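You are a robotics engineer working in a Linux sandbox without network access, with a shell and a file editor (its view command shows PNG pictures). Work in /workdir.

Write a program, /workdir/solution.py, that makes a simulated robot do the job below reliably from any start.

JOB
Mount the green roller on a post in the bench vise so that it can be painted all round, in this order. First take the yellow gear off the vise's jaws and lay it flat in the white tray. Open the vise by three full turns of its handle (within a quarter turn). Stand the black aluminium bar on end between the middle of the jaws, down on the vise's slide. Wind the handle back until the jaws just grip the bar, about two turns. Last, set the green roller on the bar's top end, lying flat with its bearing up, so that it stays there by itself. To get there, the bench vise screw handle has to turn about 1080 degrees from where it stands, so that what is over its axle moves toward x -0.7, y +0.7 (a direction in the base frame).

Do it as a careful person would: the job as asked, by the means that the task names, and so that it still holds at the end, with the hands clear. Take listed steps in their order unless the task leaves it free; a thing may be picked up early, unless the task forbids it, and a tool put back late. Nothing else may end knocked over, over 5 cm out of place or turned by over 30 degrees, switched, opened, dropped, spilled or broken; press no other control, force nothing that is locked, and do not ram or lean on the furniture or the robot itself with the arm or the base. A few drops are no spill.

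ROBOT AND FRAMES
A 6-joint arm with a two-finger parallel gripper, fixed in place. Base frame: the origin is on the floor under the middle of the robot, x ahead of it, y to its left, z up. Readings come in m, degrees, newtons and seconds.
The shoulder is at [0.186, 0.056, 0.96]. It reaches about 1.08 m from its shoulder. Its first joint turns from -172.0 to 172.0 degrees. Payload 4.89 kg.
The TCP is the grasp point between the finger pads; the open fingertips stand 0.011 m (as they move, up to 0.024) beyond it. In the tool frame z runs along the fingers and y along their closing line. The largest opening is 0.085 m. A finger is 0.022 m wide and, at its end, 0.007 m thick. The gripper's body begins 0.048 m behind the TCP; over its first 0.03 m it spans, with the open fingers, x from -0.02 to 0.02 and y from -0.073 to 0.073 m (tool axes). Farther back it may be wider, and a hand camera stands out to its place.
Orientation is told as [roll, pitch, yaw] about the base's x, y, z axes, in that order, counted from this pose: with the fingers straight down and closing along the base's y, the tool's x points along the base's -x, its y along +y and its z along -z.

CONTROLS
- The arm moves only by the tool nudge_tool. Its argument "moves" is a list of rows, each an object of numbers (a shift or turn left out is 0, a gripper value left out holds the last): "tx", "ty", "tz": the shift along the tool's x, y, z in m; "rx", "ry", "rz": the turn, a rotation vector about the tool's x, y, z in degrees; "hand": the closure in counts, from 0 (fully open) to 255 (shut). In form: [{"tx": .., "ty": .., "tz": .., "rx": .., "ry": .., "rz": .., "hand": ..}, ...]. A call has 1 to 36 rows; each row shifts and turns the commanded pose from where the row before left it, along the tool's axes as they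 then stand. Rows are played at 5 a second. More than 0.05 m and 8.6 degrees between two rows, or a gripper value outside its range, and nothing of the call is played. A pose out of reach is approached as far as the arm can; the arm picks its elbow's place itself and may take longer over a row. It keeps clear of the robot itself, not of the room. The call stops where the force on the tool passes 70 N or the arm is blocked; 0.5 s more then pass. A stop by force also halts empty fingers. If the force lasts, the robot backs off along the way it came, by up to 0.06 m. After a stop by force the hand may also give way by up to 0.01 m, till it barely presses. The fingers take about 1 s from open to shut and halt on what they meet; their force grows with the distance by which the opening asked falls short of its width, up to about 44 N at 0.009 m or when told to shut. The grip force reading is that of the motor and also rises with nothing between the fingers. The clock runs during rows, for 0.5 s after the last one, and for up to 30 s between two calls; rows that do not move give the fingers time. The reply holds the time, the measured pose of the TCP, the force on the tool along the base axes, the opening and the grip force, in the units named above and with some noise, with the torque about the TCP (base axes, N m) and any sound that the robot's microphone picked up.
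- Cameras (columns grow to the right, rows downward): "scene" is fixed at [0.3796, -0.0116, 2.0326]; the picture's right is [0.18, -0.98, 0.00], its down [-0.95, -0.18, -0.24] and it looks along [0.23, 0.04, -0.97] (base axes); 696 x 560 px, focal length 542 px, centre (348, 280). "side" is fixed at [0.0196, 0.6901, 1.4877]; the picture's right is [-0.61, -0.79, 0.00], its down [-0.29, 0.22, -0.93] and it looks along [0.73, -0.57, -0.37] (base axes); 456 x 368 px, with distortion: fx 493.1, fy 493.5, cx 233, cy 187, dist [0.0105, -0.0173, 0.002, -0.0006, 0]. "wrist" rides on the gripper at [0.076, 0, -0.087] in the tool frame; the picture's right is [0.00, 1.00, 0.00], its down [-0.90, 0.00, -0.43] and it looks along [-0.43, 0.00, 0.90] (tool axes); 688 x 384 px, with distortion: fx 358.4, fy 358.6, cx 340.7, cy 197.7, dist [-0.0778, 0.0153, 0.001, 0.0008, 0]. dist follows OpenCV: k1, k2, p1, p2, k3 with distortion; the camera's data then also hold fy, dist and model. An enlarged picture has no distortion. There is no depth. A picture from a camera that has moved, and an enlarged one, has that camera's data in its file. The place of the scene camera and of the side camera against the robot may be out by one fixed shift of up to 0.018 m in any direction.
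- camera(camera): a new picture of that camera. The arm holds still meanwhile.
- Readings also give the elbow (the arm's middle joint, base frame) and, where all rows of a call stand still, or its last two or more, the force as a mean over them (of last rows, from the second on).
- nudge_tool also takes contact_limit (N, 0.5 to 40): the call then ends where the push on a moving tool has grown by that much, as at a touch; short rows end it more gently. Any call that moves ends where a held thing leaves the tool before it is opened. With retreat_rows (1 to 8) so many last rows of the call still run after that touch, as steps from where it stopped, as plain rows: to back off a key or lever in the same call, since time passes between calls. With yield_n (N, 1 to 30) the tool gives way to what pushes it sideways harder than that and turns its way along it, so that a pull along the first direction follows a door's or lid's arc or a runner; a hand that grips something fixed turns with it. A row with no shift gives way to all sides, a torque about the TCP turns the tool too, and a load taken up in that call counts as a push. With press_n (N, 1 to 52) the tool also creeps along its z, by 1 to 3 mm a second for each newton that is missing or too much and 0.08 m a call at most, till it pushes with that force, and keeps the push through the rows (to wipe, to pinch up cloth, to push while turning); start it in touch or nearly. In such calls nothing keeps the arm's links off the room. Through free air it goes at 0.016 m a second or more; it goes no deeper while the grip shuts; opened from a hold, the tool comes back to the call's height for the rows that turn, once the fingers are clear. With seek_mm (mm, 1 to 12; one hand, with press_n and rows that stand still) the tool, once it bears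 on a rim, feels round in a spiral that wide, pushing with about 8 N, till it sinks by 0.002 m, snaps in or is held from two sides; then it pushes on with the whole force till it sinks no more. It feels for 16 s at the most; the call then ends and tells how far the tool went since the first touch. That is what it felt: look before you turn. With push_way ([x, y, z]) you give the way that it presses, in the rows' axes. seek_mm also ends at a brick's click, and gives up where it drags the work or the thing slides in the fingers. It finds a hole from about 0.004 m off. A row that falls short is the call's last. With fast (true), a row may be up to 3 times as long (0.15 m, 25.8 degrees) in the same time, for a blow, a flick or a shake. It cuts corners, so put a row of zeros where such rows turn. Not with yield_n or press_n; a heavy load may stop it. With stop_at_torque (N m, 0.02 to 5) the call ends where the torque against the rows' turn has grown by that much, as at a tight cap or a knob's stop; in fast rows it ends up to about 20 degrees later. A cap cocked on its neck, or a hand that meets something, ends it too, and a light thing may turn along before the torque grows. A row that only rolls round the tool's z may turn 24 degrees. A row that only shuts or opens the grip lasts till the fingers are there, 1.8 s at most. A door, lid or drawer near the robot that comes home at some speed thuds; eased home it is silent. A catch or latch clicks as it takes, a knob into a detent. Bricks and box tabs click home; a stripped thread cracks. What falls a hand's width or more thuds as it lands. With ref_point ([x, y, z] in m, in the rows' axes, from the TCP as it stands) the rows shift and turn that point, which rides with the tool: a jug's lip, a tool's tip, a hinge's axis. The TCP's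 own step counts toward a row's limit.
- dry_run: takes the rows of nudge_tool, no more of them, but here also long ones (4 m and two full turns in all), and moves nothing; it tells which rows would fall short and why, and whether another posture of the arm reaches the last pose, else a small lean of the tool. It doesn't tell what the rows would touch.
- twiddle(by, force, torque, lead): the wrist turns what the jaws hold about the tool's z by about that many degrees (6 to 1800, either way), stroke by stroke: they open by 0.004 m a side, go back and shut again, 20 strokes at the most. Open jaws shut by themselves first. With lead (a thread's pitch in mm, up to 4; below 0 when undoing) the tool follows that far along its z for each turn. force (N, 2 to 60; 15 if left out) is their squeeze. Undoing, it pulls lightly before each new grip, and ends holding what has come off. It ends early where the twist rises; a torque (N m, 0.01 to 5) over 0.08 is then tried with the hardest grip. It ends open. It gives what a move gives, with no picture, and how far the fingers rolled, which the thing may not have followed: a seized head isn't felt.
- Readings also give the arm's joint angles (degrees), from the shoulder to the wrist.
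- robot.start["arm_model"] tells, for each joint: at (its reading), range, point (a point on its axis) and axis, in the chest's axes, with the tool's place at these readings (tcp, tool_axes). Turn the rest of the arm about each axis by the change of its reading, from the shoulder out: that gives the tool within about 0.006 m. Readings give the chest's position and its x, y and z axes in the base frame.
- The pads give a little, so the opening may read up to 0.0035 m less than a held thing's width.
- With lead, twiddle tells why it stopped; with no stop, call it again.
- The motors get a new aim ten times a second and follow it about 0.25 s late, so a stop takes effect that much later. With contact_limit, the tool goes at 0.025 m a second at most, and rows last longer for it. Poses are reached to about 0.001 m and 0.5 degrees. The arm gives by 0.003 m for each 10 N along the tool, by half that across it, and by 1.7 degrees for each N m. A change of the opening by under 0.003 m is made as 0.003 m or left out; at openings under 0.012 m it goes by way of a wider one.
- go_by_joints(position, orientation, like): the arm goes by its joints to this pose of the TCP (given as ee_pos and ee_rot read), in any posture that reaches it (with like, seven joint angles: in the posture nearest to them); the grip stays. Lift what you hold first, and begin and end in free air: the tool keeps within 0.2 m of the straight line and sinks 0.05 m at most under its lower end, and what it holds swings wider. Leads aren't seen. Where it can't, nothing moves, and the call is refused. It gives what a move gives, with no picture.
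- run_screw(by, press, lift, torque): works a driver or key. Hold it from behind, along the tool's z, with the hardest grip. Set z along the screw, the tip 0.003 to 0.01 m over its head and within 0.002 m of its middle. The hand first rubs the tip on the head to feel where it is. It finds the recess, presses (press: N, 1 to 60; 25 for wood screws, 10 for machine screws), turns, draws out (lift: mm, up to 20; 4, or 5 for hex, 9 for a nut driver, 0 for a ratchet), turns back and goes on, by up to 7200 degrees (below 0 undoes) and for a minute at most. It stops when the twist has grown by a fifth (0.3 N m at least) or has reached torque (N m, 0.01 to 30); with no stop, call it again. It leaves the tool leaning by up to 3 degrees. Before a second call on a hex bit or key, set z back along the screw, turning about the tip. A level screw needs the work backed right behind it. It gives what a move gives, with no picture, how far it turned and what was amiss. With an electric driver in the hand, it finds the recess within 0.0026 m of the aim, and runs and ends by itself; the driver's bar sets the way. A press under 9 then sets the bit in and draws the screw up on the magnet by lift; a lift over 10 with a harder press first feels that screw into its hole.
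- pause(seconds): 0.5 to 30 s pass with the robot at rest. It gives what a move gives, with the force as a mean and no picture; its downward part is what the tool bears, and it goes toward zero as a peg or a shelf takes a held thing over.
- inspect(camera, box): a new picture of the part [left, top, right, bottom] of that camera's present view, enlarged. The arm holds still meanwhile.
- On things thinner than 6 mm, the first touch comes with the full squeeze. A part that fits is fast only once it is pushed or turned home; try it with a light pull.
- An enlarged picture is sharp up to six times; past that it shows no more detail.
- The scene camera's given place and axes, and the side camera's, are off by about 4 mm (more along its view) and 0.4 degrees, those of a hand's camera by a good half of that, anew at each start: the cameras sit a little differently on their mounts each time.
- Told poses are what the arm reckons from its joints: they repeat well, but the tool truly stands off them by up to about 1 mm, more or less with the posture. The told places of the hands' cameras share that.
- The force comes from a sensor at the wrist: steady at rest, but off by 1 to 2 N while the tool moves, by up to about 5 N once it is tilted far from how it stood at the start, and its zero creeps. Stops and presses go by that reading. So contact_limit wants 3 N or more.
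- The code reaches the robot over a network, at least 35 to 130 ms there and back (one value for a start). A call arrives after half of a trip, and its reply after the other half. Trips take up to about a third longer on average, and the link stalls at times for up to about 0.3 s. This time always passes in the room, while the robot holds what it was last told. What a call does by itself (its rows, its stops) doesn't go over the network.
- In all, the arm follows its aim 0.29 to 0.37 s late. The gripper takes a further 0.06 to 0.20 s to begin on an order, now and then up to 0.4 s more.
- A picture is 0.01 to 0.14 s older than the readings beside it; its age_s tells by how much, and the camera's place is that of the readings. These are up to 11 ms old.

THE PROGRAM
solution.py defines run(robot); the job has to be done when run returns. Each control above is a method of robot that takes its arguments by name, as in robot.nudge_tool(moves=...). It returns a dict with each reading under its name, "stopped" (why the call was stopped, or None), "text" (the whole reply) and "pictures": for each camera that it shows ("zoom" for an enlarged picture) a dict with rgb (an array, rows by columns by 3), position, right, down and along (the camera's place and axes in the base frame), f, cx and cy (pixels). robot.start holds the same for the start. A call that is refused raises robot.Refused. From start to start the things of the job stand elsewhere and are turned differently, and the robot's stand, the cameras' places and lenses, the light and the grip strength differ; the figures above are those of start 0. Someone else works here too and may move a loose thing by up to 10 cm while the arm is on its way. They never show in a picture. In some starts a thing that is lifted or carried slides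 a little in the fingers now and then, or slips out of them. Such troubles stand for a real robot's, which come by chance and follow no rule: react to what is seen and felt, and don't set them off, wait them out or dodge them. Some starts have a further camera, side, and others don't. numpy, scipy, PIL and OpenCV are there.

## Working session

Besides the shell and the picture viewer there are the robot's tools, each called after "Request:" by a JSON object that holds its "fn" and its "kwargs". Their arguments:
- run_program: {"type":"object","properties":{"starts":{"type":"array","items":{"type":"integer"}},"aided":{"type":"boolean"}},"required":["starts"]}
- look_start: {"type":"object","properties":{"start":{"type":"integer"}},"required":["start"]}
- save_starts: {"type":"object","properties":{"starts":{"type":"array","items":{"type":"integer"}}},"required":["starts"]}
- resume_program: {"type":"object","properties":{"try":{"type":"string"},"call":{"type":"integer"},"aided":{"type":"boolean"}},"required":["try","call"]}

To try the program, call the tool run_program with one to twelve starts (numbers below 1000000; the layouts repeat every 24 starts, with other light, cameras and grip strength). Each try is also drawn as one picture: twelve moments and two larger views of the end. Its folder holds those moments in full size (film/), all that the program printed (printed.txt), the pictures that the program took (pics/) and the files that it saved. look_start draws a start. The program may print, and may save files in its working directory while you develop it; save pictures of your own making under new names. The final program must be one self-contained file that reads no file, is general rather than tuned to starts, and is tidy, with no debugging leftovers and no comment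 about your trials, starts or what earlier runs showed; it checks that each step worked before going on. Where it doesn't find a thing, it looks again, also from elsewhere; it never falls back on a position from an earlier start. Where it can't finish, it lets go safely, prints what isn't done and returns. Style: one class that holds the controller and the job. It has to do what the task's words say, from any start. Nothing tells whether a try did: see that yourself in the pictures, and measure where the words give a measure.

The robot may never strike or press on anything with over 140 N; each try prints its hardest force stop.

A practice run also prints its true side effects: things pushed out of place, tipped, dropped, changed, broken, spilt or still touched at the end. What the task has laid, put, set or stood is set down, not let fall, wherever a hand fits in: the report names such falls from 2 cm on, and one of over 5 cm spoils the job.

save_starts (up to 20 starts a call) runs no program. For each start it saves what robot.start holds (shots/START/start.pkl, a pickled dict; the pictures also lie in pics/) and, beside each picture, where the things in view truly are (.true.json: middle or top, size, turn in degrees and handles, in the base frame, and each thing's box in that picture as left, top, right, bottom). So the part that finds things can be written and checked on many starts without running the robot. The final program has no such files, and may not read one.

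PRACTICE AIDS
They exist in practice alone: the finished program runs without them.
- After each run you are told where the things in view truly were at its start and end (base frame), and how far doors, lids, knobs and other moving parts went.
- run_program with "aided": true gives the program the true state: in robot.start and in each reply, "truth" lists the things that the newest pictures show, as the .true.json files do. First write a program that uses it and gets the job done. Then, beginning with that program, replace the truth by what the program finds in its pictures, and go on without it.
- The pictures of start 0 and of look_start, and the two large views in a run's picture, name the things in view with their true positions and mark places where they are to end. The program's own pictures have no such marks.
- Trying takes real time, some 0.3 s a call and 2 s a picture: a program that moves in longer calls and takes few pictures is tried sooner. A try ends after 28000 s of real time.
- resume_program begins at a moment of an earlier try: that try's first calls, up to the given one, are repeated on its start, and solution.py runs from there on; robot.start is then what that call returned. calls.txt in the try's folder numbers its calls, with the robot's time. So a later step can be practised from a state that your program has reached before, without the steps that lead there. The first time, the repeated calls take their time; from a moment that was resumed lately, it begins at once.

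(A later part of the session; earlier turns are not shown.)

View /workdir/v/sc0.png

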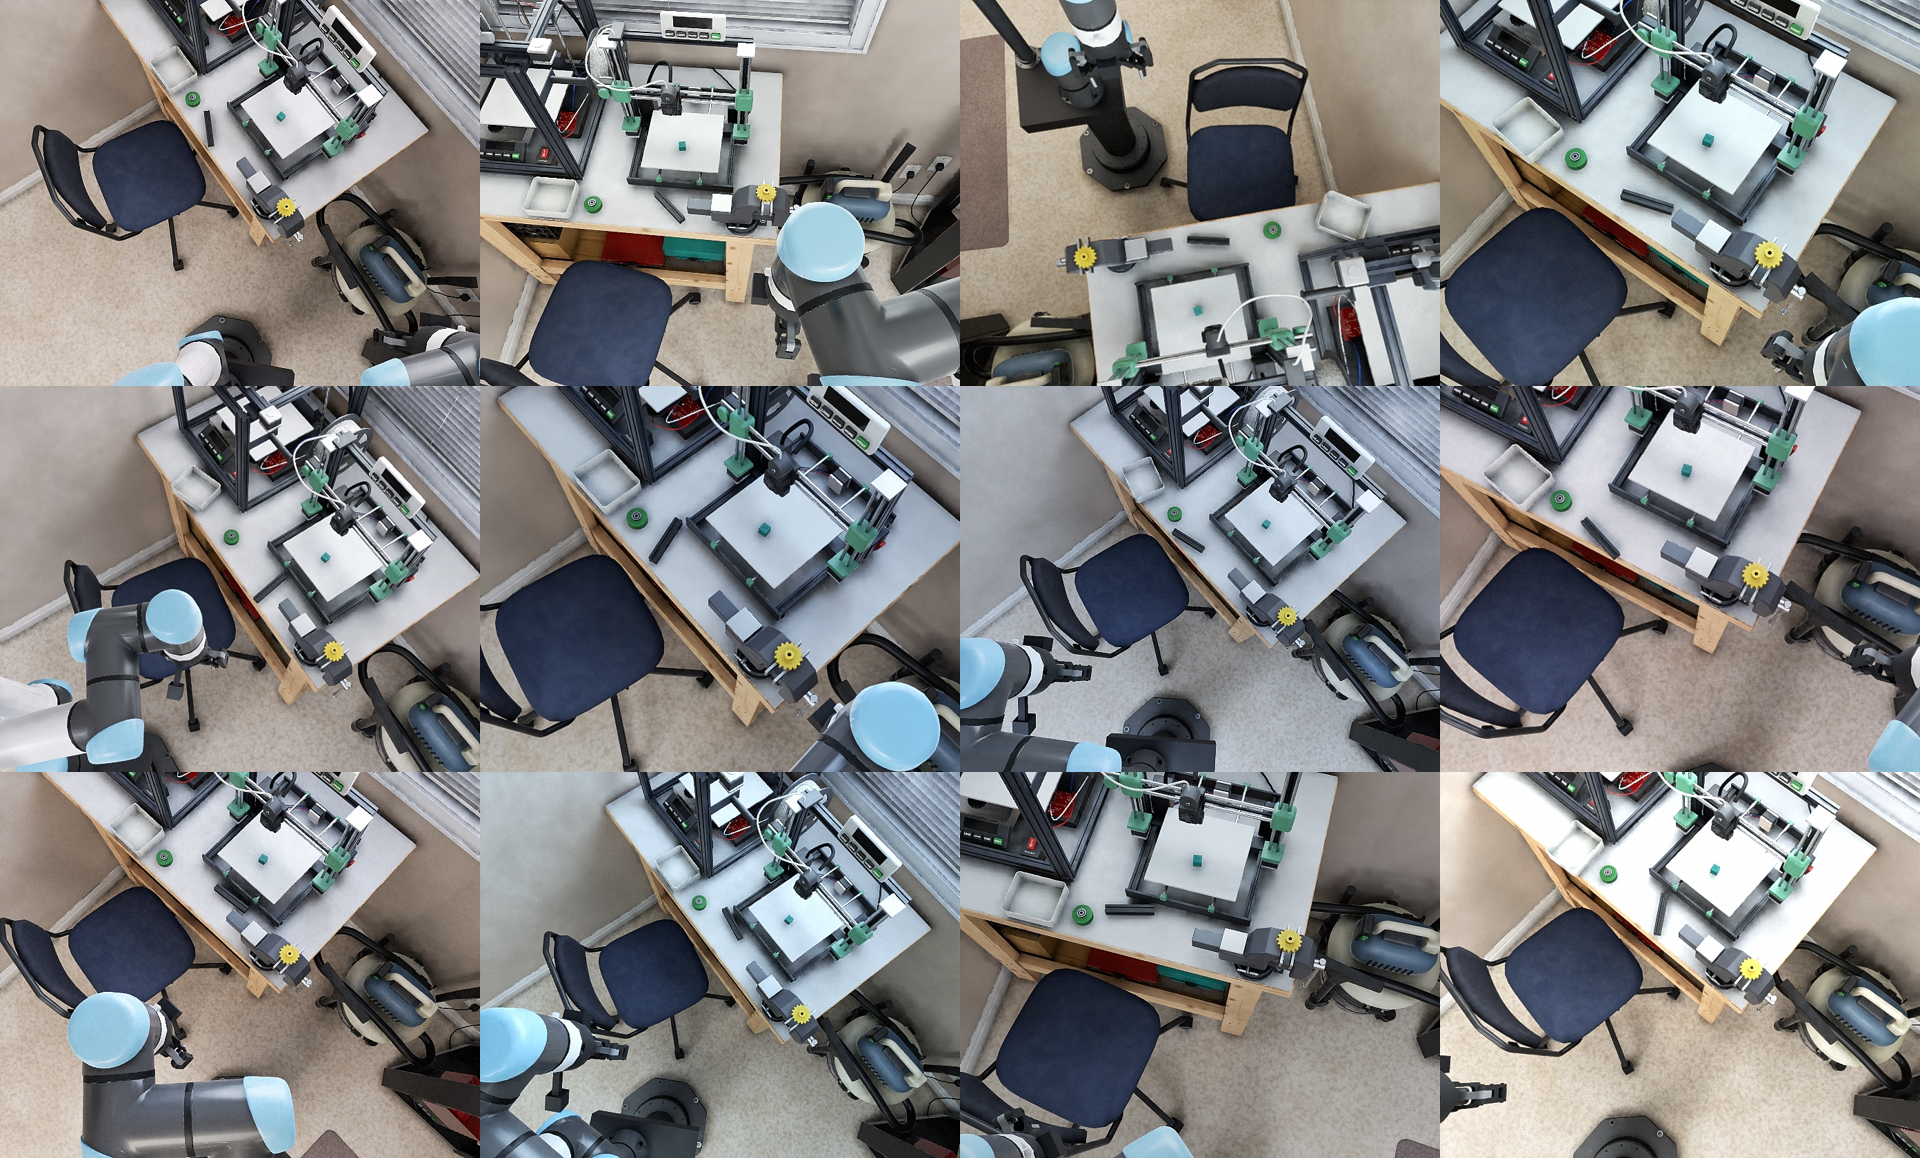

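View /workdir/v/sc1.png

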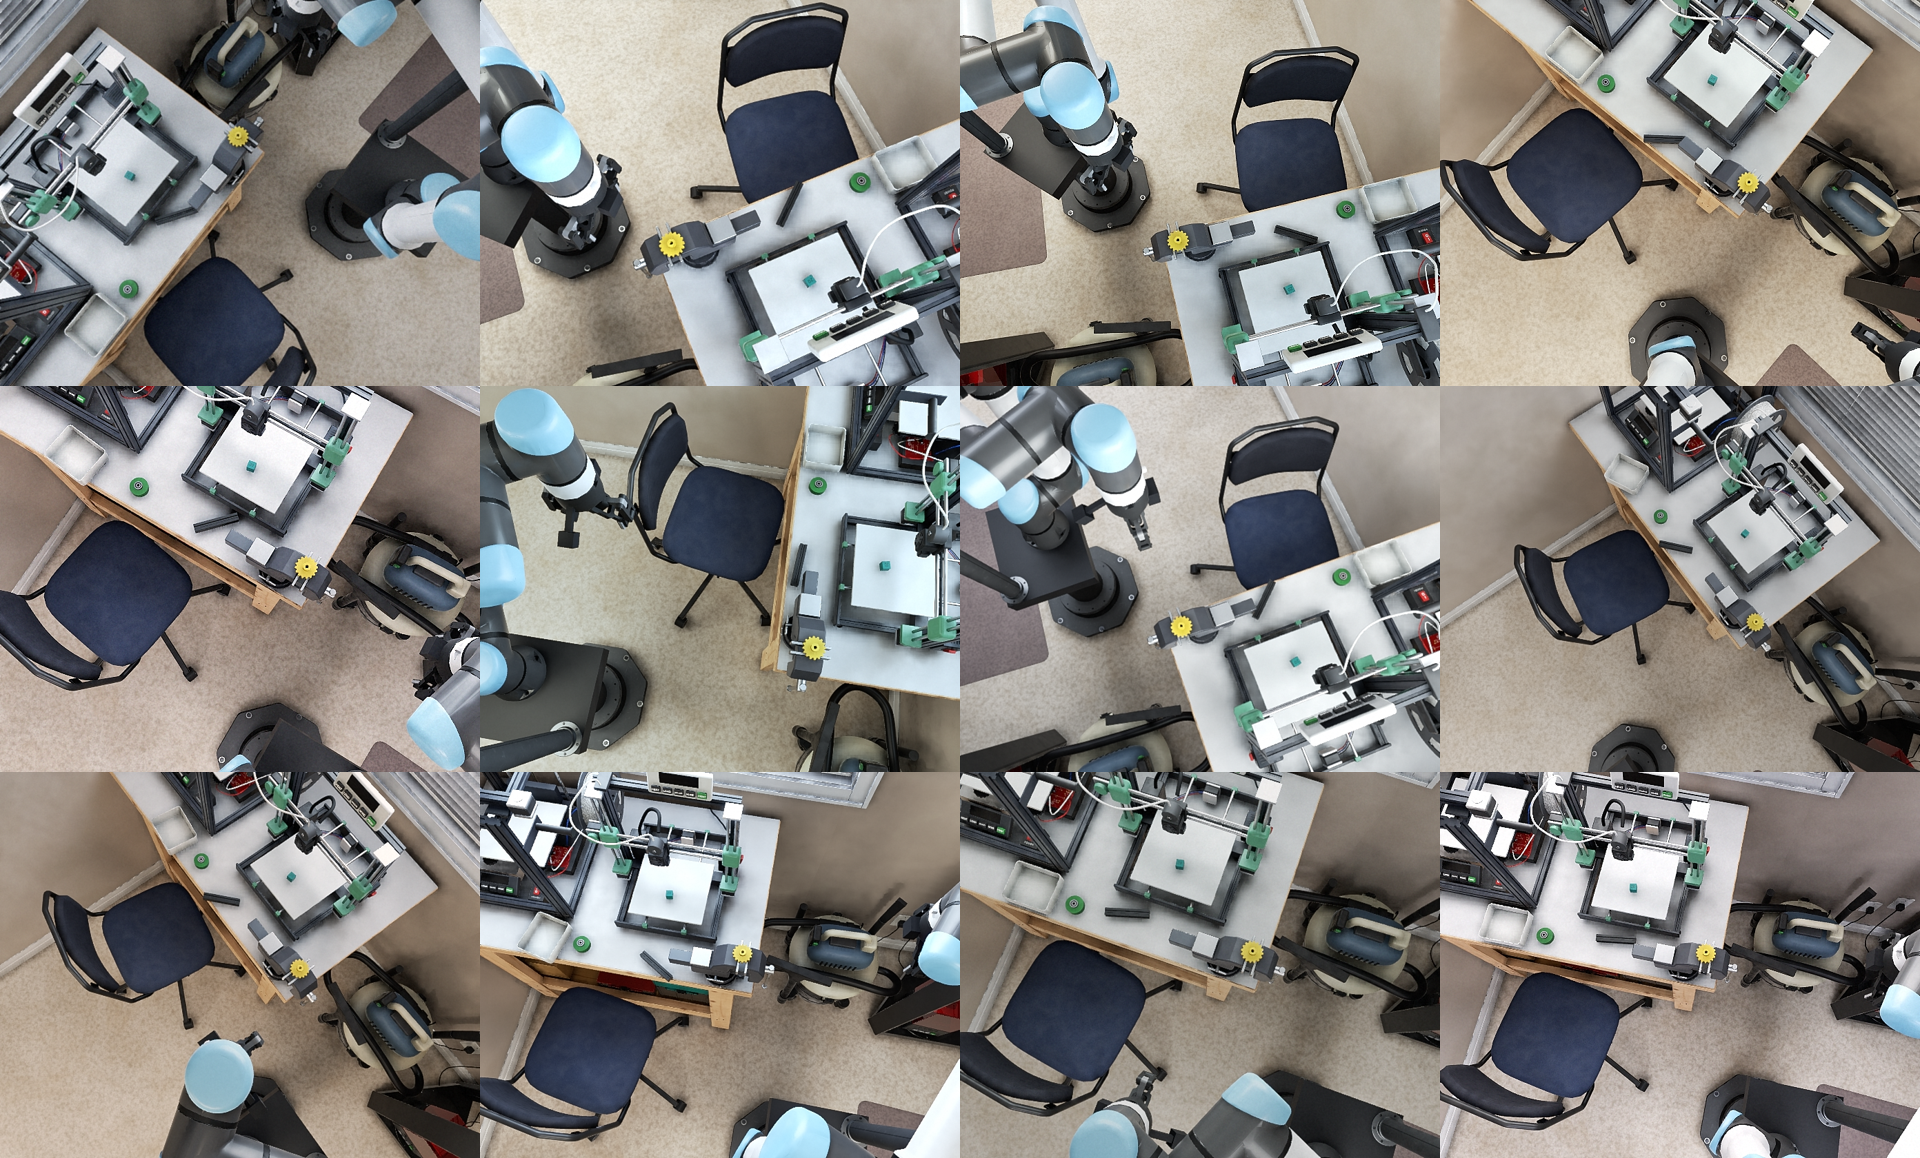

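```bash
cd /workdir; cat > summ2.py <<'E'
import pickle, json, numpy as np
np.set_printoptions(precision=3,suppress=True,linewidth=200)
for i in range(24):
    s=pickle.load(open(f'shots/{i}/start.pkl','rb'))
    t=json.load(open(f'shots/{i}/pics/000_scene.true.json'))['things']
    d={x['name']:x for x in t}
    h=d['bench vise screw handle']
    u=np.array(h['axis']);u/=np.linalg.norm(u); v=np.cross([0,0,1],u); R=np.c_[u,v,[0,0,1]]
    o=np.array(h['pivot']);o[2]=0
    L=lambda p:R.T@(np.array(p)-o)
    yaw=np.degrees(np.arctan2(u[1],u[0]))
    b=np.array([0.06,0,0])
    D=lambda p:round(float(np.linalg.norm((np.array(p)-b)[:2])),3)
    am=s['arm_model']; P=np.array(am['point'])
    print(i,'base',L(b)[:2],'yaw',round(yaw),'tray',L(d['flake tray']['top'])[:2],round((d['flake tray']['yaw']-yaw)%180),D(d['flake tray']['top']),'bar',L(d['profile offcut']['centre'])[:2],round((d['profile offcut']['yaw']-yaw+90)%180-90),D(d['profile offcut']['centre']),'rol',L(d['printed roller']['centre'])[:2],D(d['printed roller']['centre']),'gear',L(d['printed gear']['centre'])[:2],D(d['printed gear']['centre']))
for i in (0,7,19):
    s=pickle.load(open(f'shots/{i}/start.pkl','rb'));am=s['arm_model']; P=np.array(am['point'])
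    print(am, np.linalg.norm(np.diff(np.r_[P,[am['tcp']]],axis=0),axis=1))
E
python3 summ2.py
```

```text
0 base [ 0.249 -0.453] yaw -135 tray [-0.689  0.01 ] 90 1.045 bar [-0.45 -0.01] -27 0.827 rol [-0.569  0.005] 0.937 gear [-0.078  0.005] 0.563
1 base [ 0.181 -0.595] yaw 180 tray [-0.689  0.01 ] 90 1.06 bar [-0.346  0.018] -42 0.808 rol [-0.569  0.005] 0.96 gear [-0.079  0.005] 0.654
2 base [-0.059 -0.585] yaw -90 tray [-0.773  0.003] 58 0.925 bar [-0.384  0.003] -13 0.672 rol [-0.569  0.005] 0.78 gear [-0.079  0.005] 0.59
3 base [ 0.241 -0.485] yaw -90 tray [-0.703 -0.003] 81 1.06 bar [-0.37   0.011] 16 0.787 rol [-0.569  0.005] 0.947 gear [-0.079  0.005] 0.585
4 base [-0.252 -0.752] yaw -135 tray [-0.78   0.004] 107 0.922 bar [-0.359  0.008] -81 0.768 rol [-0.569  0.005] 0.821 gear [-0.079  0.006] 0.777
5 base [ 0.231 -0.495] yaw 180 tray [-0.689  0.01 ] 90 1.049 bar [-0.479  0.02 ] -70 0.877 rol [-0.569  0.005] 0.943 gear [-0.079  0.005] 0.588
6 base [-0.001 -0.602] yaw -135 tray [-0.733  0.003] 74 0.949 bar [-0.466 -0.022] 15 0.744 rol [-0.569  0.005] 0.831 gear [-0.079  0.006] 0.613
7 base [ 0.191 -0.535] yaw -90 tray [-0.683  0.005] 77 1.027 bar [-0.437 -0.033] -20 0.804 rol [-0.569  0.005] 0.932 gear [-0.079  0.005] 0.604
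8 base [ 0.241 -0.485] yaw -90 tray [-0.689  0.01 ] 90 1.054 bar [-0.33   0.052] 4 0.784 rol [-0.569  0.005] 0.947 gear [-0.079  0.005] 0.585
9 base [-0.052 -0.653] yaw -135 tray [-0.712  0.016] 89 0.94 bar [-0.441  0.051] -10 0.804 rol [-0.569  0.005] 0.837 gear [-0.079  0.004] 0.657
10 base [ 0.083 -0.703] yaw -45 tray [-0.689  0.009] 90 1.051 bar [-0.462  0.047] 14 0.927 rol [-0.569  0.005] 0.963 gear [-0.079  0.004] 0.726
11 base [-0.001 -0.703] yaw -135 tray [-0.692 -0.001] 2 0.984 bar [-0.373  0.011] -59 0.804 rol [-0.569  0.005] 0.907 gear [-0.079  0.004] 0.711
12 base [ 0.131 -0.495] yaw 180 tray [-0.689  0.01 ] 90 0.963 bar [-0.331  0.029] -34 0.699 rol [-0.569  0.005] 0.86 gear [-0.079  0.005] 0.542
13 base [ 0.249 -0.453] yaw -135 tray [-0.689  0.01 ] 90 1.045 bar [-0.382 -0.013] 40 0.769 rol [-0.569  0.005] 0.937 gear [-0.078  0.005] 0.563
14 base [ 0.199 -0.503] yaw -135 tray [-0.689  0.01 ] 90 1.025 bar [-0.404  0.041] -31 0.812 rol [-0.569  0.005] 0.921 gear [-0.078  0.005] 0.578
15 base [ 0.191 -0.535] yaw -90 tray [-0.689  0.01 ] 90 1.035 bar [-0.333 -0.015] 37 0.738 rol [-0.569  0.005] 0.932 gear [-0.079  0.005] 0.604
16 base [ 0.181 -0.545] yaw 180 tray [-0.757 -0.009] 84 1.08 bar [-0.339  0.026] 47 0.772 rol [-0.569  0.005] 0.93 gear [-0.079  0.005] 0.608
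17 base [ 0.081 -0.745] yaw 180 tray [-0.689  0.01 ] 90 1.078 bar [-0.32  -0.025] -6 0.824 rol [-0.569  0.005] 0.992 gear [-0.079  0.005] 0.767
18 base [ 0.231 -0.495] yaw 180 tray [-0.689  0.01 ] 90 1.049 bar [-0.329 -0.011] 43 0.74 rol [-0.569  0.005] 0.943 gear [-0.079  0.005] 0.588
19 base [ 0.131 -0.795] yaw 180 tray [-0.773  0.001] 115 1.205 bar [-0.444 -0.019] 41 0.966 rol [-0.569  0.005] 1.063 gear [-0.079  0.005] 0.827
20 base [ 0.281 -0.445] yaw 180 tray [-0.707 -0.007] 83 1.081 bar [-0.419 -0.02 ] 42 0.819 rol [-0.569  0.005] 0.962 gear [-0.079  0.005] 0.576
21 base [ 0.181 -0.545] yaw 180 tray [-0.679  0.002] 167 1.019 bar [-0.328 -0.023] -32 0.729 rol [-0.569  0.005] 0.93 gear [-0.079  0.005] 0.608
22 base [ 0.281 -0.445] yaw 180 tray [-0.689  0.01 ] 90 1.071 bar [-0.426  0.031] 16 0.852 rol [-0.569  0.005] 0.962 gear [-0.079  0.005] 0.576
23 base [ 0.231 -0.495] yaw 180 tray [-0.689  0.01 ] 90 1.049 bar [-0.354  0.038] 8 0.791 rol [-0.569  0.005] 0.943 gear [-0.079  0.005] 0.588
{'at': [-66.12, -6.17, 0.0, 71.5, 65.36, 90.0, -66.09], 'range': [[-170.0, 170.0], [-95.0, 112.0], [0.0, 0.0], [2.0, 164.0], [-66.0, 273.0], [-170.0, 170.0], [-175.0, 175.0]], 'point': [[0.06, 0.0, 0.0], [0.1862, 0.0559, 0.0], [0.1862, 0.0559, 0.0], [0.0479, 0.0446, 0.4225], [0.1922, -0.2811, 0.5862], [0.3083, -0.2297, 0.5862], [0.3488, -0.3212, 0.4862]], 'axis': [[0.0, 0.0, 1.0], [0.9144, 0.4049, 0.0], [0.0, 0.0, 0.0], [0.9144, 0.4049, 0.0], [-0.9144, -0.4049, 0.0], [-0.4049, 0.9144, -0.0005], [0.0003, -0.0004, -1.0]], 'slides': [False, False, False, False, False, False, False], 'tcp': [0.3488, -0.3213, 0.3442], 'tool_axes': [[-1.0, 0.0004, -0.0003], [0.0004, 1.0, -0.0004], [0.0003, -0.0004, -1.0]]} [0.138 0.    0.445 0.392 0.127 0.141 0.142]
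{'at': [-14.3, -10.64, 0.0, 81.67, 71.07, 90.02, -14.32], 'range': [[-170.0, 170.0], [-95.0, 112.0], [0.0, 0.0], [2.0, 164.0], [-66.0, 273.0], [-170.0, 170.0], [-175.0, 175.0]], 'point': [[0.06, 0.0, 0.0], [0.0941, 0.1337, 0.0], [0.0941, 0.1337, 0.0], [-0.0143, 0.0262, 0.4177], [0.345, -0.0654, 0.5451], [0.3763, 0.0577, 0.5451], [0.4733, 0.0329, 0.4451]], 'axis': [[0.0, 0.0, 1.0], [0.247, 0.969, 0.0], [0.0, 0.0, 0.0], [0.247, 0.969, 0.0], [-0.247, -0.969, 0.0], [-0.969, 0.247, -0.0005], [0.0004, -0.0005, -1.0]], 'slides': [False, False, False, False, False, False, False], 'tcp': [0.4733, 0.0329, 0.3031], 'tool_axes': [[-1.0, -0.0003, -0.0004], [-0.0003, 1.0, -0.0005], [0.0004, -0.0005, -1.0]]} [0.138 0.    0.445 0.392 0.127 0.142 0.142]
{'at': [-7.3, -6.39, 0.0, 83.25, 76.81, 90.05, -7.23], 'range': [[-170.0, 170.0], [-95.0, 112.0], [0.0, 0.0], [2.0, 164.0], [-66.0, 273.0], [-170.0, 170.0], [-175.0, 175.0]], 'point': [[0.06, 0.0, 0.0], [0.0775, 0.1369, 0.0], [0.0775, 0.1369, 0.0], [0.0139, 0.013, 0.4224], [0.3926, -0.0355, 0.5115], [0.4087, 0.0904, 0.5115], [0.5078, 0.0776, 0.4114]], 'axis': [[0.0, 0.0, 1.0], [0.1271, 0.9919, 0.0], [0.0, 0.0, 0.0], [0.1271, 0.9919, 0.0], [-0.1271, -0.9919, 0.0], [-0.9919, 0.1271, 0.0009], [-0.001, -0.0008, -1.0]], 'slides': [False, False, False, False, False, False, False], 'tcp': [0.5077, 0.0775, 0.2693], 'tool_axes': [[-1.0, 0.0013, 0.001], [0.0013, 1.0, -0.0008], [-0.001, -0.0008, -1.0]]} [0.138 0.    0.445 0.392 0.127 0.141 0.142]
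```

```bash
cd /workdir; python3 -c "
from PIL import Image
W=Image.new('RGB',(4*456,3*368))
for j in range(12):
    im=Image.open(f'shots/{j*2+1}/pics/000_side.png')
    W.paste(im,((j%4)*456,(j//4)*368))
W.save(f'v/sd.png')
"
```

```text
(no output)
```

View /workdir/v/sd.png

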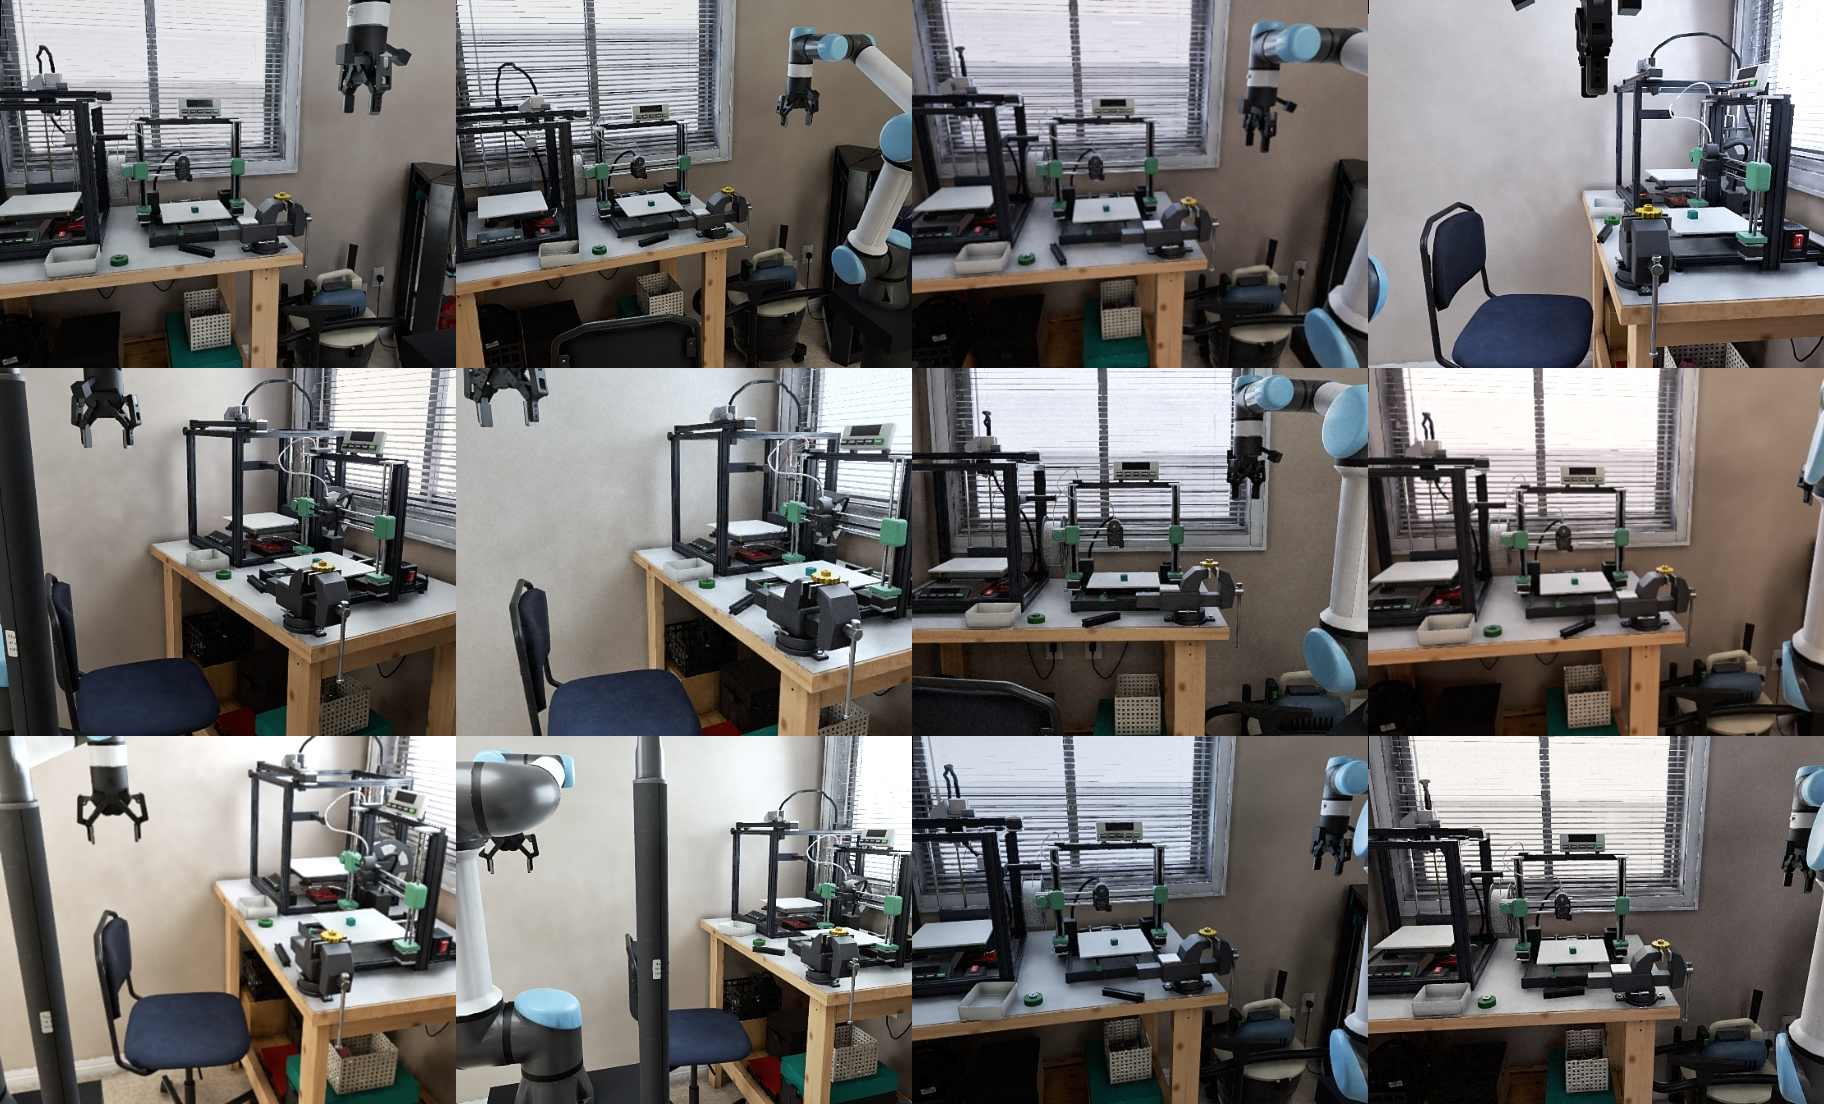

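```bash
cd /workdir; mkdir -p dev; cat > dev/kin.py <<'E'
import numpy as np
from scipy.spatial.transform import Rotation as Rot
R0=np.diag([-1.,1.,-1.])
BASE=np.array([0.06,0,0.96]); A2=0.425; A3=0.392; D4=0.134; D5=0.1; D6=0.242
LIM=np.array([[-170,170],[-95,112],[2,164],[-66,273],[-170,170],[-175,175]],float)
def rx(a): c,s=np.cos(np.radians(a)),np.sin(np.radians(a)); return np.array([[1,0,0],[0,c,-s],[0,s,c]])
def ry(a): c,s=np.cos(np.radians(a)),np.sin(np.radians(a)); return np.array([[c,0,s],[0,1,0],[-s,0,c]])
def rz(a): c,s=np.cos(np.radians(a)),np.sin(np.radians(a)); return np.array([[c,-s,0],[s,c,0],[0,0,1]])
def unit(v): v=np.array(v,float); return v/np.linalg.norm(v)
def rpy2R(r): return rz(r[2])@ry(r[1])@rx(r[0])@R0
def fk(q):
    R1=rz(q[0]); R2=R1@ry(q[1]); R3=R2@ry(q[2]); R4=R3@ry(-q[3]); R5=R4@rx(-(q[4]-90)); R6=R5@rz(-q[5])
    e=BASE+R2@[0,0,A2]; w1=e+R3@[0,0,A3]; w2=w1+R1@[0,D4,0]; w3=w2+R4@[D5,0,0]; p=w3+R5@[0,0,-D6]
    return p,R6@R0,(e,w1,w2,w3)
def ik(p,R):
    out=[]; w3=p-D6*R[:,2]-BASE; r=np.hypot(w3[0],w3[1])
    if r<D4+1e-3: return out
    q1=np.degrees(np.arctan2(w3[1],w3[0])-np.arcsin(D4/r)); q1=(q1+180)%360-180
    R1=rz(q1); w=R1.T@w3; M=R1.T@R@R0; z=M[:,2]
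    for sg in (1,-1):
        b=np.arcsin(np.clip(z[1],-1,1))
        if sg<0: b=np.pi-b
        ph=np.degrees(np.arctan2(sg*z[0],sg*z[2])); q5=(np.degrees(b)+90+180)%360-180
        N=(ry(ph)@rx(-(q5-90))).T@M; q6=-np.degrees(np.arctan2(N[1,0],N[0,0]))
        c=w-ry(ph)@[D5,0,0]; d=np.hypot(c[0],c[2]); k=(d*d-A2**2-A3**2)/(2*A2*A3)
        if abs(k)>1: continue
        q3=np.arccos(k); q2=np.degrees(np.arctan2(c[0],c[2])-np.arctan2(A3*np.sin(q3),A2+A3*k)); q3=np.degrees(q3)
        q4=(q2+q3-ph+76)%360-76
        out.append(np.array([q1,q2,q3,q4,q5,q6]))
    return out
if __name__=='__main__':
    import pickle
    for i in range(24):
        s=pickle.load(open(f'shots/{i}/start.pkl','rb')); am=s['arm_model']; q=np.array(am['at'])[[0,1,3,4,5,6]]
        p,R,_=fk(q); print(i,np.round((p-s['ee_pos'])*1000,1),np.round(np.degrees(Rot.from_matrix(R.T@rpy2R(s['ee_rot'])).as_rotvec()),2),[np.round(x,1) for x in ik(p,R)][0]-q)
    rng=np.random.default_rng(0)
    for _ in range(5):
        q=rng.uniform(LIM[:,0],LIM[:,1]); q[1]=abs(q[1])*.5; p,R,_=fk(q); print(q.round(1),[x.round(1) for x in ik(p,R)])
E
python3 dev/kin.py
```

```text
0 [ 0.1 -0.1  0. ] [-0.03  0.01 -0.03] [ 0.02 -0.03  0.    0.04  0.   -0.01]
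1 [ 0.1  0.2 -0.1] [0.04 0.01 0.01] [-0.03  0.   -0.03 -0.04  0.02 -0.02]
2 [-0.1  0.2  0.2] [-0.02  0.05  0.01] [-0.03 -0.02  0.02 -0.04  0.05 -0.02]
3 [ 0.1 -0.1 -0. ] [0.   0.02 0.01] [0.02 0.05 0.   0.03 0.   0.03]
4 [-0.1  0.2 -0. ] [ 0.01 -0.   -0.02] [ 0.02 -0.03  0.03  0.01  0.    0.  ]
5 [0.1 0.1 0. ] [ 0.03 -0.01  0.05] [-0.04 -0.02  0.    0.01 -0.01  0.01]
6 [-0.  -0.  -0.1] [-0.01  0.03 -0.05] [-0.02  0.01 -0.02 -0.03 -0.01  0.03]
7 [-0.1  0.   0.2] [-0.03  0.03  0.02] [ 0.    0.04  0.03  0.03 -0.02  0.02]
8 [ 0.2 -0.2  0. ] [ 0.    0.03 -0.01] [-0.02  0.03 -0.05 -0.04 -0.02 -0.03]
9 [-0.1  0.1  0. ] [ 0.02 -0.04  0.03] [ 0.    0.01 -0.04  0.02  0.    0.03]
10 [ 0.4 -0.   0.1] [ 0.    0.04 -0.02] [ 0.03  0.01  0.05 -0.04 -0.04  0.01]
11 [ 0.1 -0.2  0. ] [0.05 0.03 0.  ] [ 0.01 -0.02 -0.05  0.01 -0.04  0.01]
12 [ 0.2 -0.1  0.1] [ 0.01 -0.01  0.04] [ 0.05  0.03 -0.03  0.01 -0.01 -0.01]
13 [-0.  -0.   0.1] [ 0.03 -0.01  0.04] [-0.02 -0.01  0.05 -0.04  0.02  0.02]
14 [-0.1 -0.1  0.1] [ 0.04  0.   -0.01] [ 0.04 -0.01 -0.05  0.    0.05  0.03]
15 [0.1 0.2 0.3] [-0.05 -0.02 -0.01] [-0.02  0.02  0.03 -0.04  0.   -0.03]
16 [0.5 0.  0. ] [ 0.03 -0.01  0.07] [-0.04 -0.03 -0.02 -0.02 -0.02  0.03]
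17 [-0.   0.1 -0. ] [-0.01 -0.02  0.02] [ 0.02 -0.03 -0.01 -0.04 -0.02  0.04]
18 [-0.1  0.1 -0.2] [0.06 0.03 0.02] [ 0.05 -0.01  0.   -0.03 -0.04 -0.03]
19 [ 0.3 -0.1  0.2] [-0.04  0.04  0.03] [ 0.   -0.01 -0.05 -0.01  0.05  0.03]
20 [-0.   0.2 -0. ] [ 0.04 -0.02 -0.05] [ 0.02  0.03  0.01  0.03 -0.01 -0.03]
21 [ 0.  -0.2  0.2] [ 0.01 -0.01 -0.01] [ 0.04  0.04  0.02 -0.03 -0.01  0.03]
22 [-0.  -0.  -0.1] [-0.01 -0.    0.  ] [-0.03  0.01 -0.02 -0.01 -0.01 -0.03]
23 [ 0.2 -0.1 -0. ] [ 0.02 -0.01  0.04] [ 0.04 -0.05  0.04  0.   -0.02 -0.02]
[ 46.6  19.6   8.6 -60.4 106.5 144.5] [array([ 46.6,  19.6,   8.6, -60.4, 106.5, 144.5]), array([  46.6,   -5.4,   77.1,  163.1, -106.5,  -35.5])]
[  36.3   28.    90.1  251.   107.4 -174. ] [array([  36.3,   28. ,   90.1,  251. ,  107.4, -174. ]), array([  36.3,    3.6,   99.2,   55.7, -107.4,    6. ])]
[121.5  44.  120.2  -6.5 123.5  14.5] [array([121.5,  44. , 120.2,  -6.5, 123.5,  14.5]), array([ 121.5,   51. ,  147.7,  208.1, -123.5, -165.5])]
[-68.1   3.8   6.6 -23.9  58.   51.5] [array([-68.1,   3.8,   6.6, -23.9,  58. ,  51.5]), array([ -68.1,   -2.4,   48.4,  191.7,  -58. , -128.5])]
[ 39.2   7.8 163.5 266.5  63.1  52.7] [array([ 39.2,   7.8, 163.5, 266.5,  63.1,  52.7]), array([  39.2,  -42. ,  144.2,   17.4,  -63.1, -127.3])]
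```

```bash
cd /workdir; sed '/^if __name__/,$d' dev/kin.py > dev/kin_only.py; cat > dev/helper.py <<'E'
CAM_P=np.array([0.076,0,-0.087]); CAM_R=np.array([[0,1,0],[-0.902,0,-0.431],[-0.431,0,0.902]]).T
class H:
    def __init__(s,robot):
        s.r=robot; s.st=robot.start; s.truth={t['name']:t for t in robot.start.get('truth',[])}
        s.p=np.array(s.st['ee_pos']); s.R=rpy2R(s.st['ee_rot'])
        h=s.truth['bench vise screw handle']; u=unit(h['axis']); s.F=np.c_[u,np.cross([0,0,1],u),[0,0,1]]
        s.o=np.array(h['pivot']); s.o[2]=0
    def W(s,p): return s.o+s.F@np.array(p,float)
    def L(s,p): return s.F.T@(np.array(p,float)-s.o)
    def q(s): return np.array(s.st['joint angles'])[[0,1,3,4,5,6]]
    def upd(s,st):
        s.st=st
        for t in st.get('truth',[]): s.truth[t['name']]=t
        s.p=np.array(st['ee_pos']); s.R=rpy2R(st['ee_rot'])
        return st
    def poses(s,ps,hand=None,**kw):
        while ps:
            rows=[]; p,R=s.p,s.R
            for p2,R2 in ps[:36]:
                t=R.T@(p2-p); w=np.degrees(Rot.from_matrix(R.T@R2).as_rotvec())
                row=dict(zip(('tx','ty','tz','rx','ry','rz'),map(float,np.r_[t,w])))
                if hand is not None: row['hand']=hand
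                rows.append(row); p,R=p2,R2
            ps=ps[36:]
            st=s.upd(s.r.nudge_tool(moves=rows,**kw))
            print('t',st['time'],'err',np.round((s.p-p)*1000,1),np.degrees(Rot.from_matrix(s.R.T@R).as_rotvec()).round(2),'F',st['contact_force'],st['moment'],'gap',st['finger_gap'],st['finger_force'],st['stopped'],list(st.get('pictures',{})))
            if st['stopped']: print(st['text']); break
        return st
    def goq(s,q,hand=None):
        q0=s.q(); n=1
        while True:
            ps=[fk(q0+(q-q0)*i/n)[:2] for i in range(n+1)]
            if all(np.linalg.norm(a[0]-b[0])<0.045 and np.degrees(Rot.from_matrix(a[1].T@b[1]).magnitude())<8 for a,b in zip(ps,ps[1:])): break
            n+=1
        return s.poses(ps[1:],hand)
    def line(s,p,R=None,step=0.03,hand=None,**kw):
        R=s.R if R is None else R; w=Rot.from_matrix(s.R.T@R).as_rotvec()
        n=int(max(np.linalg.norm(p-s.p)/step,np.degrees(np.linalg.norm(w))/7))+1
        return s.poses([(s.p+(p-s.p)*i/n,s.R@Rot.from_rotvec(w*i/n).as_matrix()) for i in range(1,n+1)],hand,**kw)
    def best(s,p,R):
        c=[q for q in ik(p,R) if (q>LIM[:,0]+3).all() and (q<LIM[:,1]-3).all() and q[4]>0]
        return c[0] if c else None
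    def viewq(s,c,t,down):
        c=s.W(c);t=s.W(t); a=unit(t-c); d=s.F@np.array(down,float); d=unit(d-a*(d@a)); R=np.c_[np.cross(d,a),d,a]@CAM_R.T
        R=Rot.from_matrix(R).as_matrix()
        return s.best(c-R@CAM_P,R)
E
cat > dev/e1.py <<'E'
def run(robot):
    h=H(robot)
    V=[((-0.07,-0.001,1.33),(-0.07,0,1.0),(0,-1,0)),
       ((-0.07,-0.15,1.30),(-0.07,0,1.0),(0,-1,0)),
       ((-0.07,-0.27,1.13),(-0.07,0,0.98),(0,0,-1)),
       ((-0.05,-0.29,1.04),(-0.05,0,0.97),(0,0,-1)),
       ((0.12,-0.22,1.2),(-0.02,0,0.97),(0,0,-1)),
       ((0.24,-0.05,1.17),(0,0,0.95),(0,0,-1)),
       ((0.12,-0.22,1.3),(-0.02,0,0.97),(0,0,-1)),
       ((-0.2,-0.2,1.3),(-0.3,0,0.9),(0,-1,0)),
       ((-0.42,-0.1,1.2),(-0.45,0,0.9),(0,-1,0)),
       ((-0.5,-0.17,1.15),(-0.62,0,0.9),(0,0,-1)),
       ((-0.45,-0.3,1.2),(-0.6,0.1,1.0),(0,0,-1)),
       ]
    for v in V:
        q=h.viewq(*v); print(v,q)
        if q is None: continue
        h.goq(q)
        st=robot.camera(camera='wrist')
        robot.inspect(camera='wrist',box=[344-130,192-90,344+130,192+90])
    print(st['text']); print(st.keys()); print({k:v for k,v in st['pictures']['wrist'].items() if k!='rgb'})
E
cat dev/kin_only.py dev/helper.py dev/e1.py > solution.py
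cat > dev/chk.py <<'E'
import pickle,json,sys
exec(open('solution.py').read())
class Rb: pass
r=Rb(); r.start=pickle.load(open('shots/0/start.pkl','rb')); r.start['truth']=json.load(open('shots/0/pics/000_scene.true.json'))['things']
h=H(r)
import re
src=open('dev/e1.py').read(); V=eval(src[src.index('V=[')+2:src.index('    for v in V')].strip())
for v in V:
    q=h.viewq(*v); print(v,None if q is None else (q.round(),h.L(fk(q)[0]).round(3)))
E
python3 dev/chk.py
```

```text
((-0.07, -0.001, 1.33), (-0.07, 0, 1.0), (0, -1, 0)) (array([ -17.,   -7.,   95.,  111.,  102., -154.]), array([-0.07 , -0.032,  1.219]))
((-0.07, -0.15, 1.3), (-0.07, 0, 1.0), (0, -1, 0)) (array([  -1.,  -19.,  123.,  147.,  124., -149.]), array([-0.07 , -0.128,  1.187]))
((-0.07, -0.27, 1.13), (-0.07, 0, 0.98), (0, 0, -1)) None
((-0.05, -0.29, 1.04), (-0.05, 0, 0.97), (0, 0, -1)) None
((0.12, -0.22, 1.2), (-0.02, 0, 0.97), (0, 0, -1)) None
((0.24, -0.05, 1.17), (0, 0, 0.95), (0, 0, -1)) (array([-88.,  -4., 118.,  53.,  35.,  25.]), array([ 0.179, -0.037,  1.073]))
((0.12, -0.22, 1.3), (-0.02, 0, 0.97), (0, 0, -1)) None
((-0.2, -0.2, 1.3), (-0.3, 0, 0.9), (0, -1, 0)) (array([  17.,   -3.,  110.,  146.,  128., -126.]), array([-0.228, -0.179,  1.19 ]))
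((-0.42, -0.1, 1.2), (-0.45, 0, 0.9), (0, -1, 0)) (array([  18.,   30.,   77.,  135.,  126., -124.]), array([-0.431, -0.094,  1.085]))
((-0.5, -0.17, 1.15), (-0.62, 0, 0.9), (0, 0, -1)) (array([  21.,   41.,   83.,  186.,  118., -166.]), array([-0.527, -0.131,  1.045]))
((-0.45, -0.3, 1.2), (-0.6, 0.1, 1.0), (0, 0, -1)) None
```

```bash
cd /workdir; cat > dev/e1.py <<'E'
def run(robot):
    h=H(robot)
    V=[((-0.07,-0.001,1.33),(-0.07,0,1.0),(0,1,0)),
       ((-0.07,-0.15,1.30),(-0.07,0,1.0),(0,1,0)),
       ((-0.07,-0.24,1.10),(-0.07,0,0.98),(0,0,1)),
       ((-0.05,-0.25,0.99),(-0.05,0,0.97),(0,0,1)),
       ((0.12,-0.2,1.15),(-0.02,0,0.97),(0,0,1)),
       ((0.24,-0.05,1.10),(0,0,0.95),(0,0,1)),
       ((0.12,-0.22,1.3),(-0.02,0,0.97),(0,0,1)),
       ((-0.2,-0.2,1.25),(-0.3,0,0.9),(0,1,0)),
       ((-0.42,-0.1,1.15),(-0.45,0,0.9),(0,1,0)),
       ((-0.55,-0.17,1.12),(-0.66,0,0.9),(0,0,1)),
       ((-0.45,-0.3,1.2),(-0.6,0.1,1.0),(0,0,1)),
       ]
    for v in V:
        q=h.viewq(*v); print(v,q)
        if q is None: continue
        h.goq(q)
        st=robot.camera(camera='wrist')
        robot.inspect(camera='wrist',box=[344-130,192-90,344+130,192+90])
    print(st['text']); print(st.keys()); print({k:v for k,v in st['pictures']['wrist'].items() if k!='rgb'})
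E
cat dev/kin_only.py dev/helper.py dev/e1.py > solution.py; sed -i 's#shots/0#shots/9#g' dev/chk.py; python3 dev/chk.py
```

```text
((-0.07, -0.001, 1.33), (-0.07, 0, 1.0), (0, 1, 0)) None
((-0.07, -0.15, 1.3), (-0.07, 0, 1.0), (0, 1, 0)) (array([-57.,  10.,  68.,  80.,  90., -12.]), array([-0.07 , -0.072,  1.214]))
((-0.07, -0.24, 1.1), (-0.07, 0, 0.98), (0, 0, 1)) (array([-63., -11., 126., 152.,  79., -14.]), array([-0.07 , -0.127,  1.078]))
((-0.05, -0.25, 0.99), (-0.05, 0, 0.97), (0, 0, 1)) (array([-71.,   2., 146., 206.,  68., -14.]), array([-0.05 , -0.137,  1.012]))
((0.12, -0.2, 1.15), (-0.02, 0, 0.97), (0, 0, 1)) (array([-83.,  -3., 104., 111.,  63., -70.]), array([ 0.058, -0.112,  1.109]))
((0.24, -0.05, 1.1), (0, 0, 0.95), (0, 0, 1)) (array([ -84.,   25.,   72.,   80.,   61., -122.]), array([ 0.131, -0.027,  1.068]))
((0.12, -0.22, 1.3), (-0.02, 0, 0.97), (0, 0, 1)) (array([-79.,  -2.,  81.,  84.,  78., -66.]), array([ 0.07 , -0.141,  1.232]))
((-0.2, -0.2, 1.25), (-0.3, 0, 0.9), (0, 1, 0)) (array([-48.,   3.,  85.,  90.,  74.,  -2.]), array([-0.223, -0.119,  1.171]))
((-0.42, -0.1, 1.15), (-0.45, 0, 0.9), (0, 1, 0)) (array([-27.,  32.,  61.,  91.,  82.,  18.]), array([-0.431, -0.03 ,  1.059]))
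((-0.55, -0.17, 1.12), (-0.66, 0, 0.9), (0, 0, 1)) (array([-10.,  32.,  67., 116.,  91.,   2.]), array([-0.603, -0.088,  1.059]))
((-0.45, -0.3, 1.2), (-0.6, 0.1, 1.0), (0, 0, 1)) (array([-10.,   2.,  99., 140.,  99.,  11.]), array([-0.49 , -0.193,  1.181]))
```

Request:
{"fn": "run_program", "kwargs": {"starts": [9], "aided": true}}

```text
start 9: the program ran to its end; ended at 23 s after 30 calls; force stops 0; side effects: none; picture: runs/003_start9/film.png
truly, at the start (base frame, m): printed gear middle [0.544, -0.445, 1.051], turned -135.0 degrees; flake tray top [1.0, -0.006, 0.889], turned 134.0 degrees; bench vise screw handle middle [0.482, -0.501, 0.927], turned to 360.0 degrees (shut -1080.0, open 5400.0); profile offcut middle [0.833, -0.222, 0.895], turned -145.0 degrees; bench vise jaws top [0.539, -0.444, 0.977], turned -135.0 degrees; printed roller middle [0.891, -0.099, 0.893], turned -135.0 degrees
truly, at the end (base frame, m): printed gear middle [0.544, -0.445, 1.051], turned -135.0 degrees; flake tray top [1.0, -0.006, 0.889], turned 134.0 degrees; bench vise screw handle middle [0.482, -0.501, 0.927], turned to 360.0 degrees (shut -1080.0, open 5400.0); profile offcut middle [0.833, -0.222, 0.895], turned -145.0 degrees; printed roller middle [0.891, -0.099, 0.893], turned -135.0 degrees; second printed roller bearing middle [0.891, -0.099, 0.904], slid to 0.0 (shut 0.0, open 0.006); green-trim printer feed tube middle [0.945, -0.318, 1.244]; flake tray middle [1.0, -0.006, 0.905], turned 134.0 degrees
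truly, parts that move: bench vise screw handle turns from -1080 (shut) to 5400 (open) degrees: 360 at the start, 360 to 360 on the way, 360 at the end; bench vise jaw slides from -12 (shut) to 60 (open) mm: 4 at the start, 4 to 4 on the way, 4 at the end; green-trim printer print button slides from 0 (shut) to 3 (open) mm: -0 at the start, -0 to -0 on the way, -0 at the end; green-trim printer home button slides from 0 (shut) to 3 (open) mm: -0 at the start, -0 to -0 on the way, -0 at the end; green-trim printer unload button slides from 0 (shut) to 3 (open) mm: -0 at the start, -0 to -0 on the way, -0 at the end; green-trim printer load button slides from 0 (shut) to 3 (open) mm: -0 at the start, -0 to -0 on the way, -0 at the end; green-trim printer print head slides from -80 (shut) to 140 (open) mm: 0 at the start, 0 to 0 on the way, 0 at the end; green-trim printer heat button slides from 0 (shut) to 3 (open) mm: -0 at the start, -0 to -0 on the way, -0 at the end
.981544   -11.04185213 126.36005189 151.83175305  79.06962309
 -14.36603761]
t 5.0 err [0.1 1.7 0.2] [-0.18  0.21  0.16] F [0.5, -1.6, -2.0] [0.11, -0.02, 0.08] gap 0.0853 0.0 None []
((-0.05, -0.25, 0.99), (-0.05, 0, 0.97), (0, 0, 1)) [-71.20792712   2.45105102 146.28691967 205.85709876  67.54088843
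 -13.87227674]
t 6.6 err [ 0.3 -0.4  0.2] [-0.09 -0.29 -0.05] F [0.2, -1.8, -2.4] [-0.02, -0.13, 0.13] gap 0.0853 0.0 None []
((0.12, -0.2, 1.15), (-0.02, 0, 0.97), (0, 0, 1)) [-82.520175    -2.85413519 104.29531312 110.54120665  63.3439251
 -70.35204968]
t 9.1 err [-0.9 -0.1 -0.4] [ 0.16  0.24 -0.08] F [0.8, -0.2, -1.4] [0.04, 0.04, 0.0] gap 0.0853 0.1 None []
((0.24, -0.05, 1.1), (0, 0, 0.95), (0, 0, 1)) [ -83.97840068   24.51328747   72.34945696   80.32461639   61.02954538
 -121.51050672]
t 11.3 err [ 0.3 -0.2  0.2] [-0.26  0.1   0.06] F [0.7, 0.7, 0.4] [-0.08, 0.16, 0.01] gap 0.0853 0.1 None []
((0.12, -0.22, 1.3), (-0.02, 0, 0.97), (0, 0, 1)) [-78.73349948  -1.79746259  80.906087    84.33609617  78.32582639
 -65.66991861]
t 13.7 err [ 1.1 -0.4  0.2] [-0.07 -0.28  0.13] F [0.0, -0.7, -0.8] [0.12, 0.0, 0.02] gap 0.0853 0.0 None []
((-0.2, -0.2, 1.25), (-0.3, 0, 0.9), (0, 1, 0)) [-48.25183065   2.87718354  85.04597447  90.36768597  73.91571973
  -2.45157913]
t 16.5 err [0.5 0.9 0.8] [ 0.12 -0.09 -0.14] F [0.9, 0.5, 0.9] [-0.08, 0.16, 0.01] gap 0.0853 0.0 None []
((-0.42, -0.1, 1.15), (-0.45, 0, 0.9), (0, 1, 0)) [-26.84340714  31.95265736  60.88685025  91.26424118  82.29717126
  17.81852915]
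t 19.0 err [-0.3 -0.4 -0.4] [-0.05  0.06 -0.06] F [-0.1, 0.2, 0.4] [-0.05, -0.02, 0.01] gap 0.0853 0.1 None []
((-0.55, -0.17, 1.12), (-0.66, 0, 0.9), (0, 0, 1)) [-10.28995786  31.9063472   66.84883043 115.83344401  90.53018961
   1.72519105]
t 21.0 err [-0.  -0.5  0.6] [-0.14 -0.09  0.19] F [1.0, -0.3, -0.4] [0.07, 0.14, 0.0] gap 0.0853 0.0 None []
((-0.45, -0.3, 1.2), (-0.6, 0.1, 1.0), (0, 0, 1)) [-10.00847393   2.26051518  99.34418188 140.07924162  99.09899448
  11.2543646 ]
t 23.0 err [-0.9 -0.8 -0.4] [ 0.31  0.13 -0.35] F [0.8, -0.9, -2.0] [0.07, -0.01, 0.05] gap 0.0853 0.0 None []
taken
dict_keys(['stopped', 'text', 'taken', 'truth', 'pictures'])
{'position': array([0.5903, 0.032 , 1.2001]), 'right': array([0.4144, 0.91  , 0.0081]), 'down': array([ 0.383 , -0.1824,  0.9056]), 'along': array([ 0.8255, -0.3722, -0.4242]), 'f': 358.4, 'cx': 340.7, 'cy': 197.7, 'fy': 358.6, 'dist': array([-0.0778,  0.0153,  0.001 ,  0.0008,  0.    ]), 'model': 'radial', 'age_s': 0.032}
```

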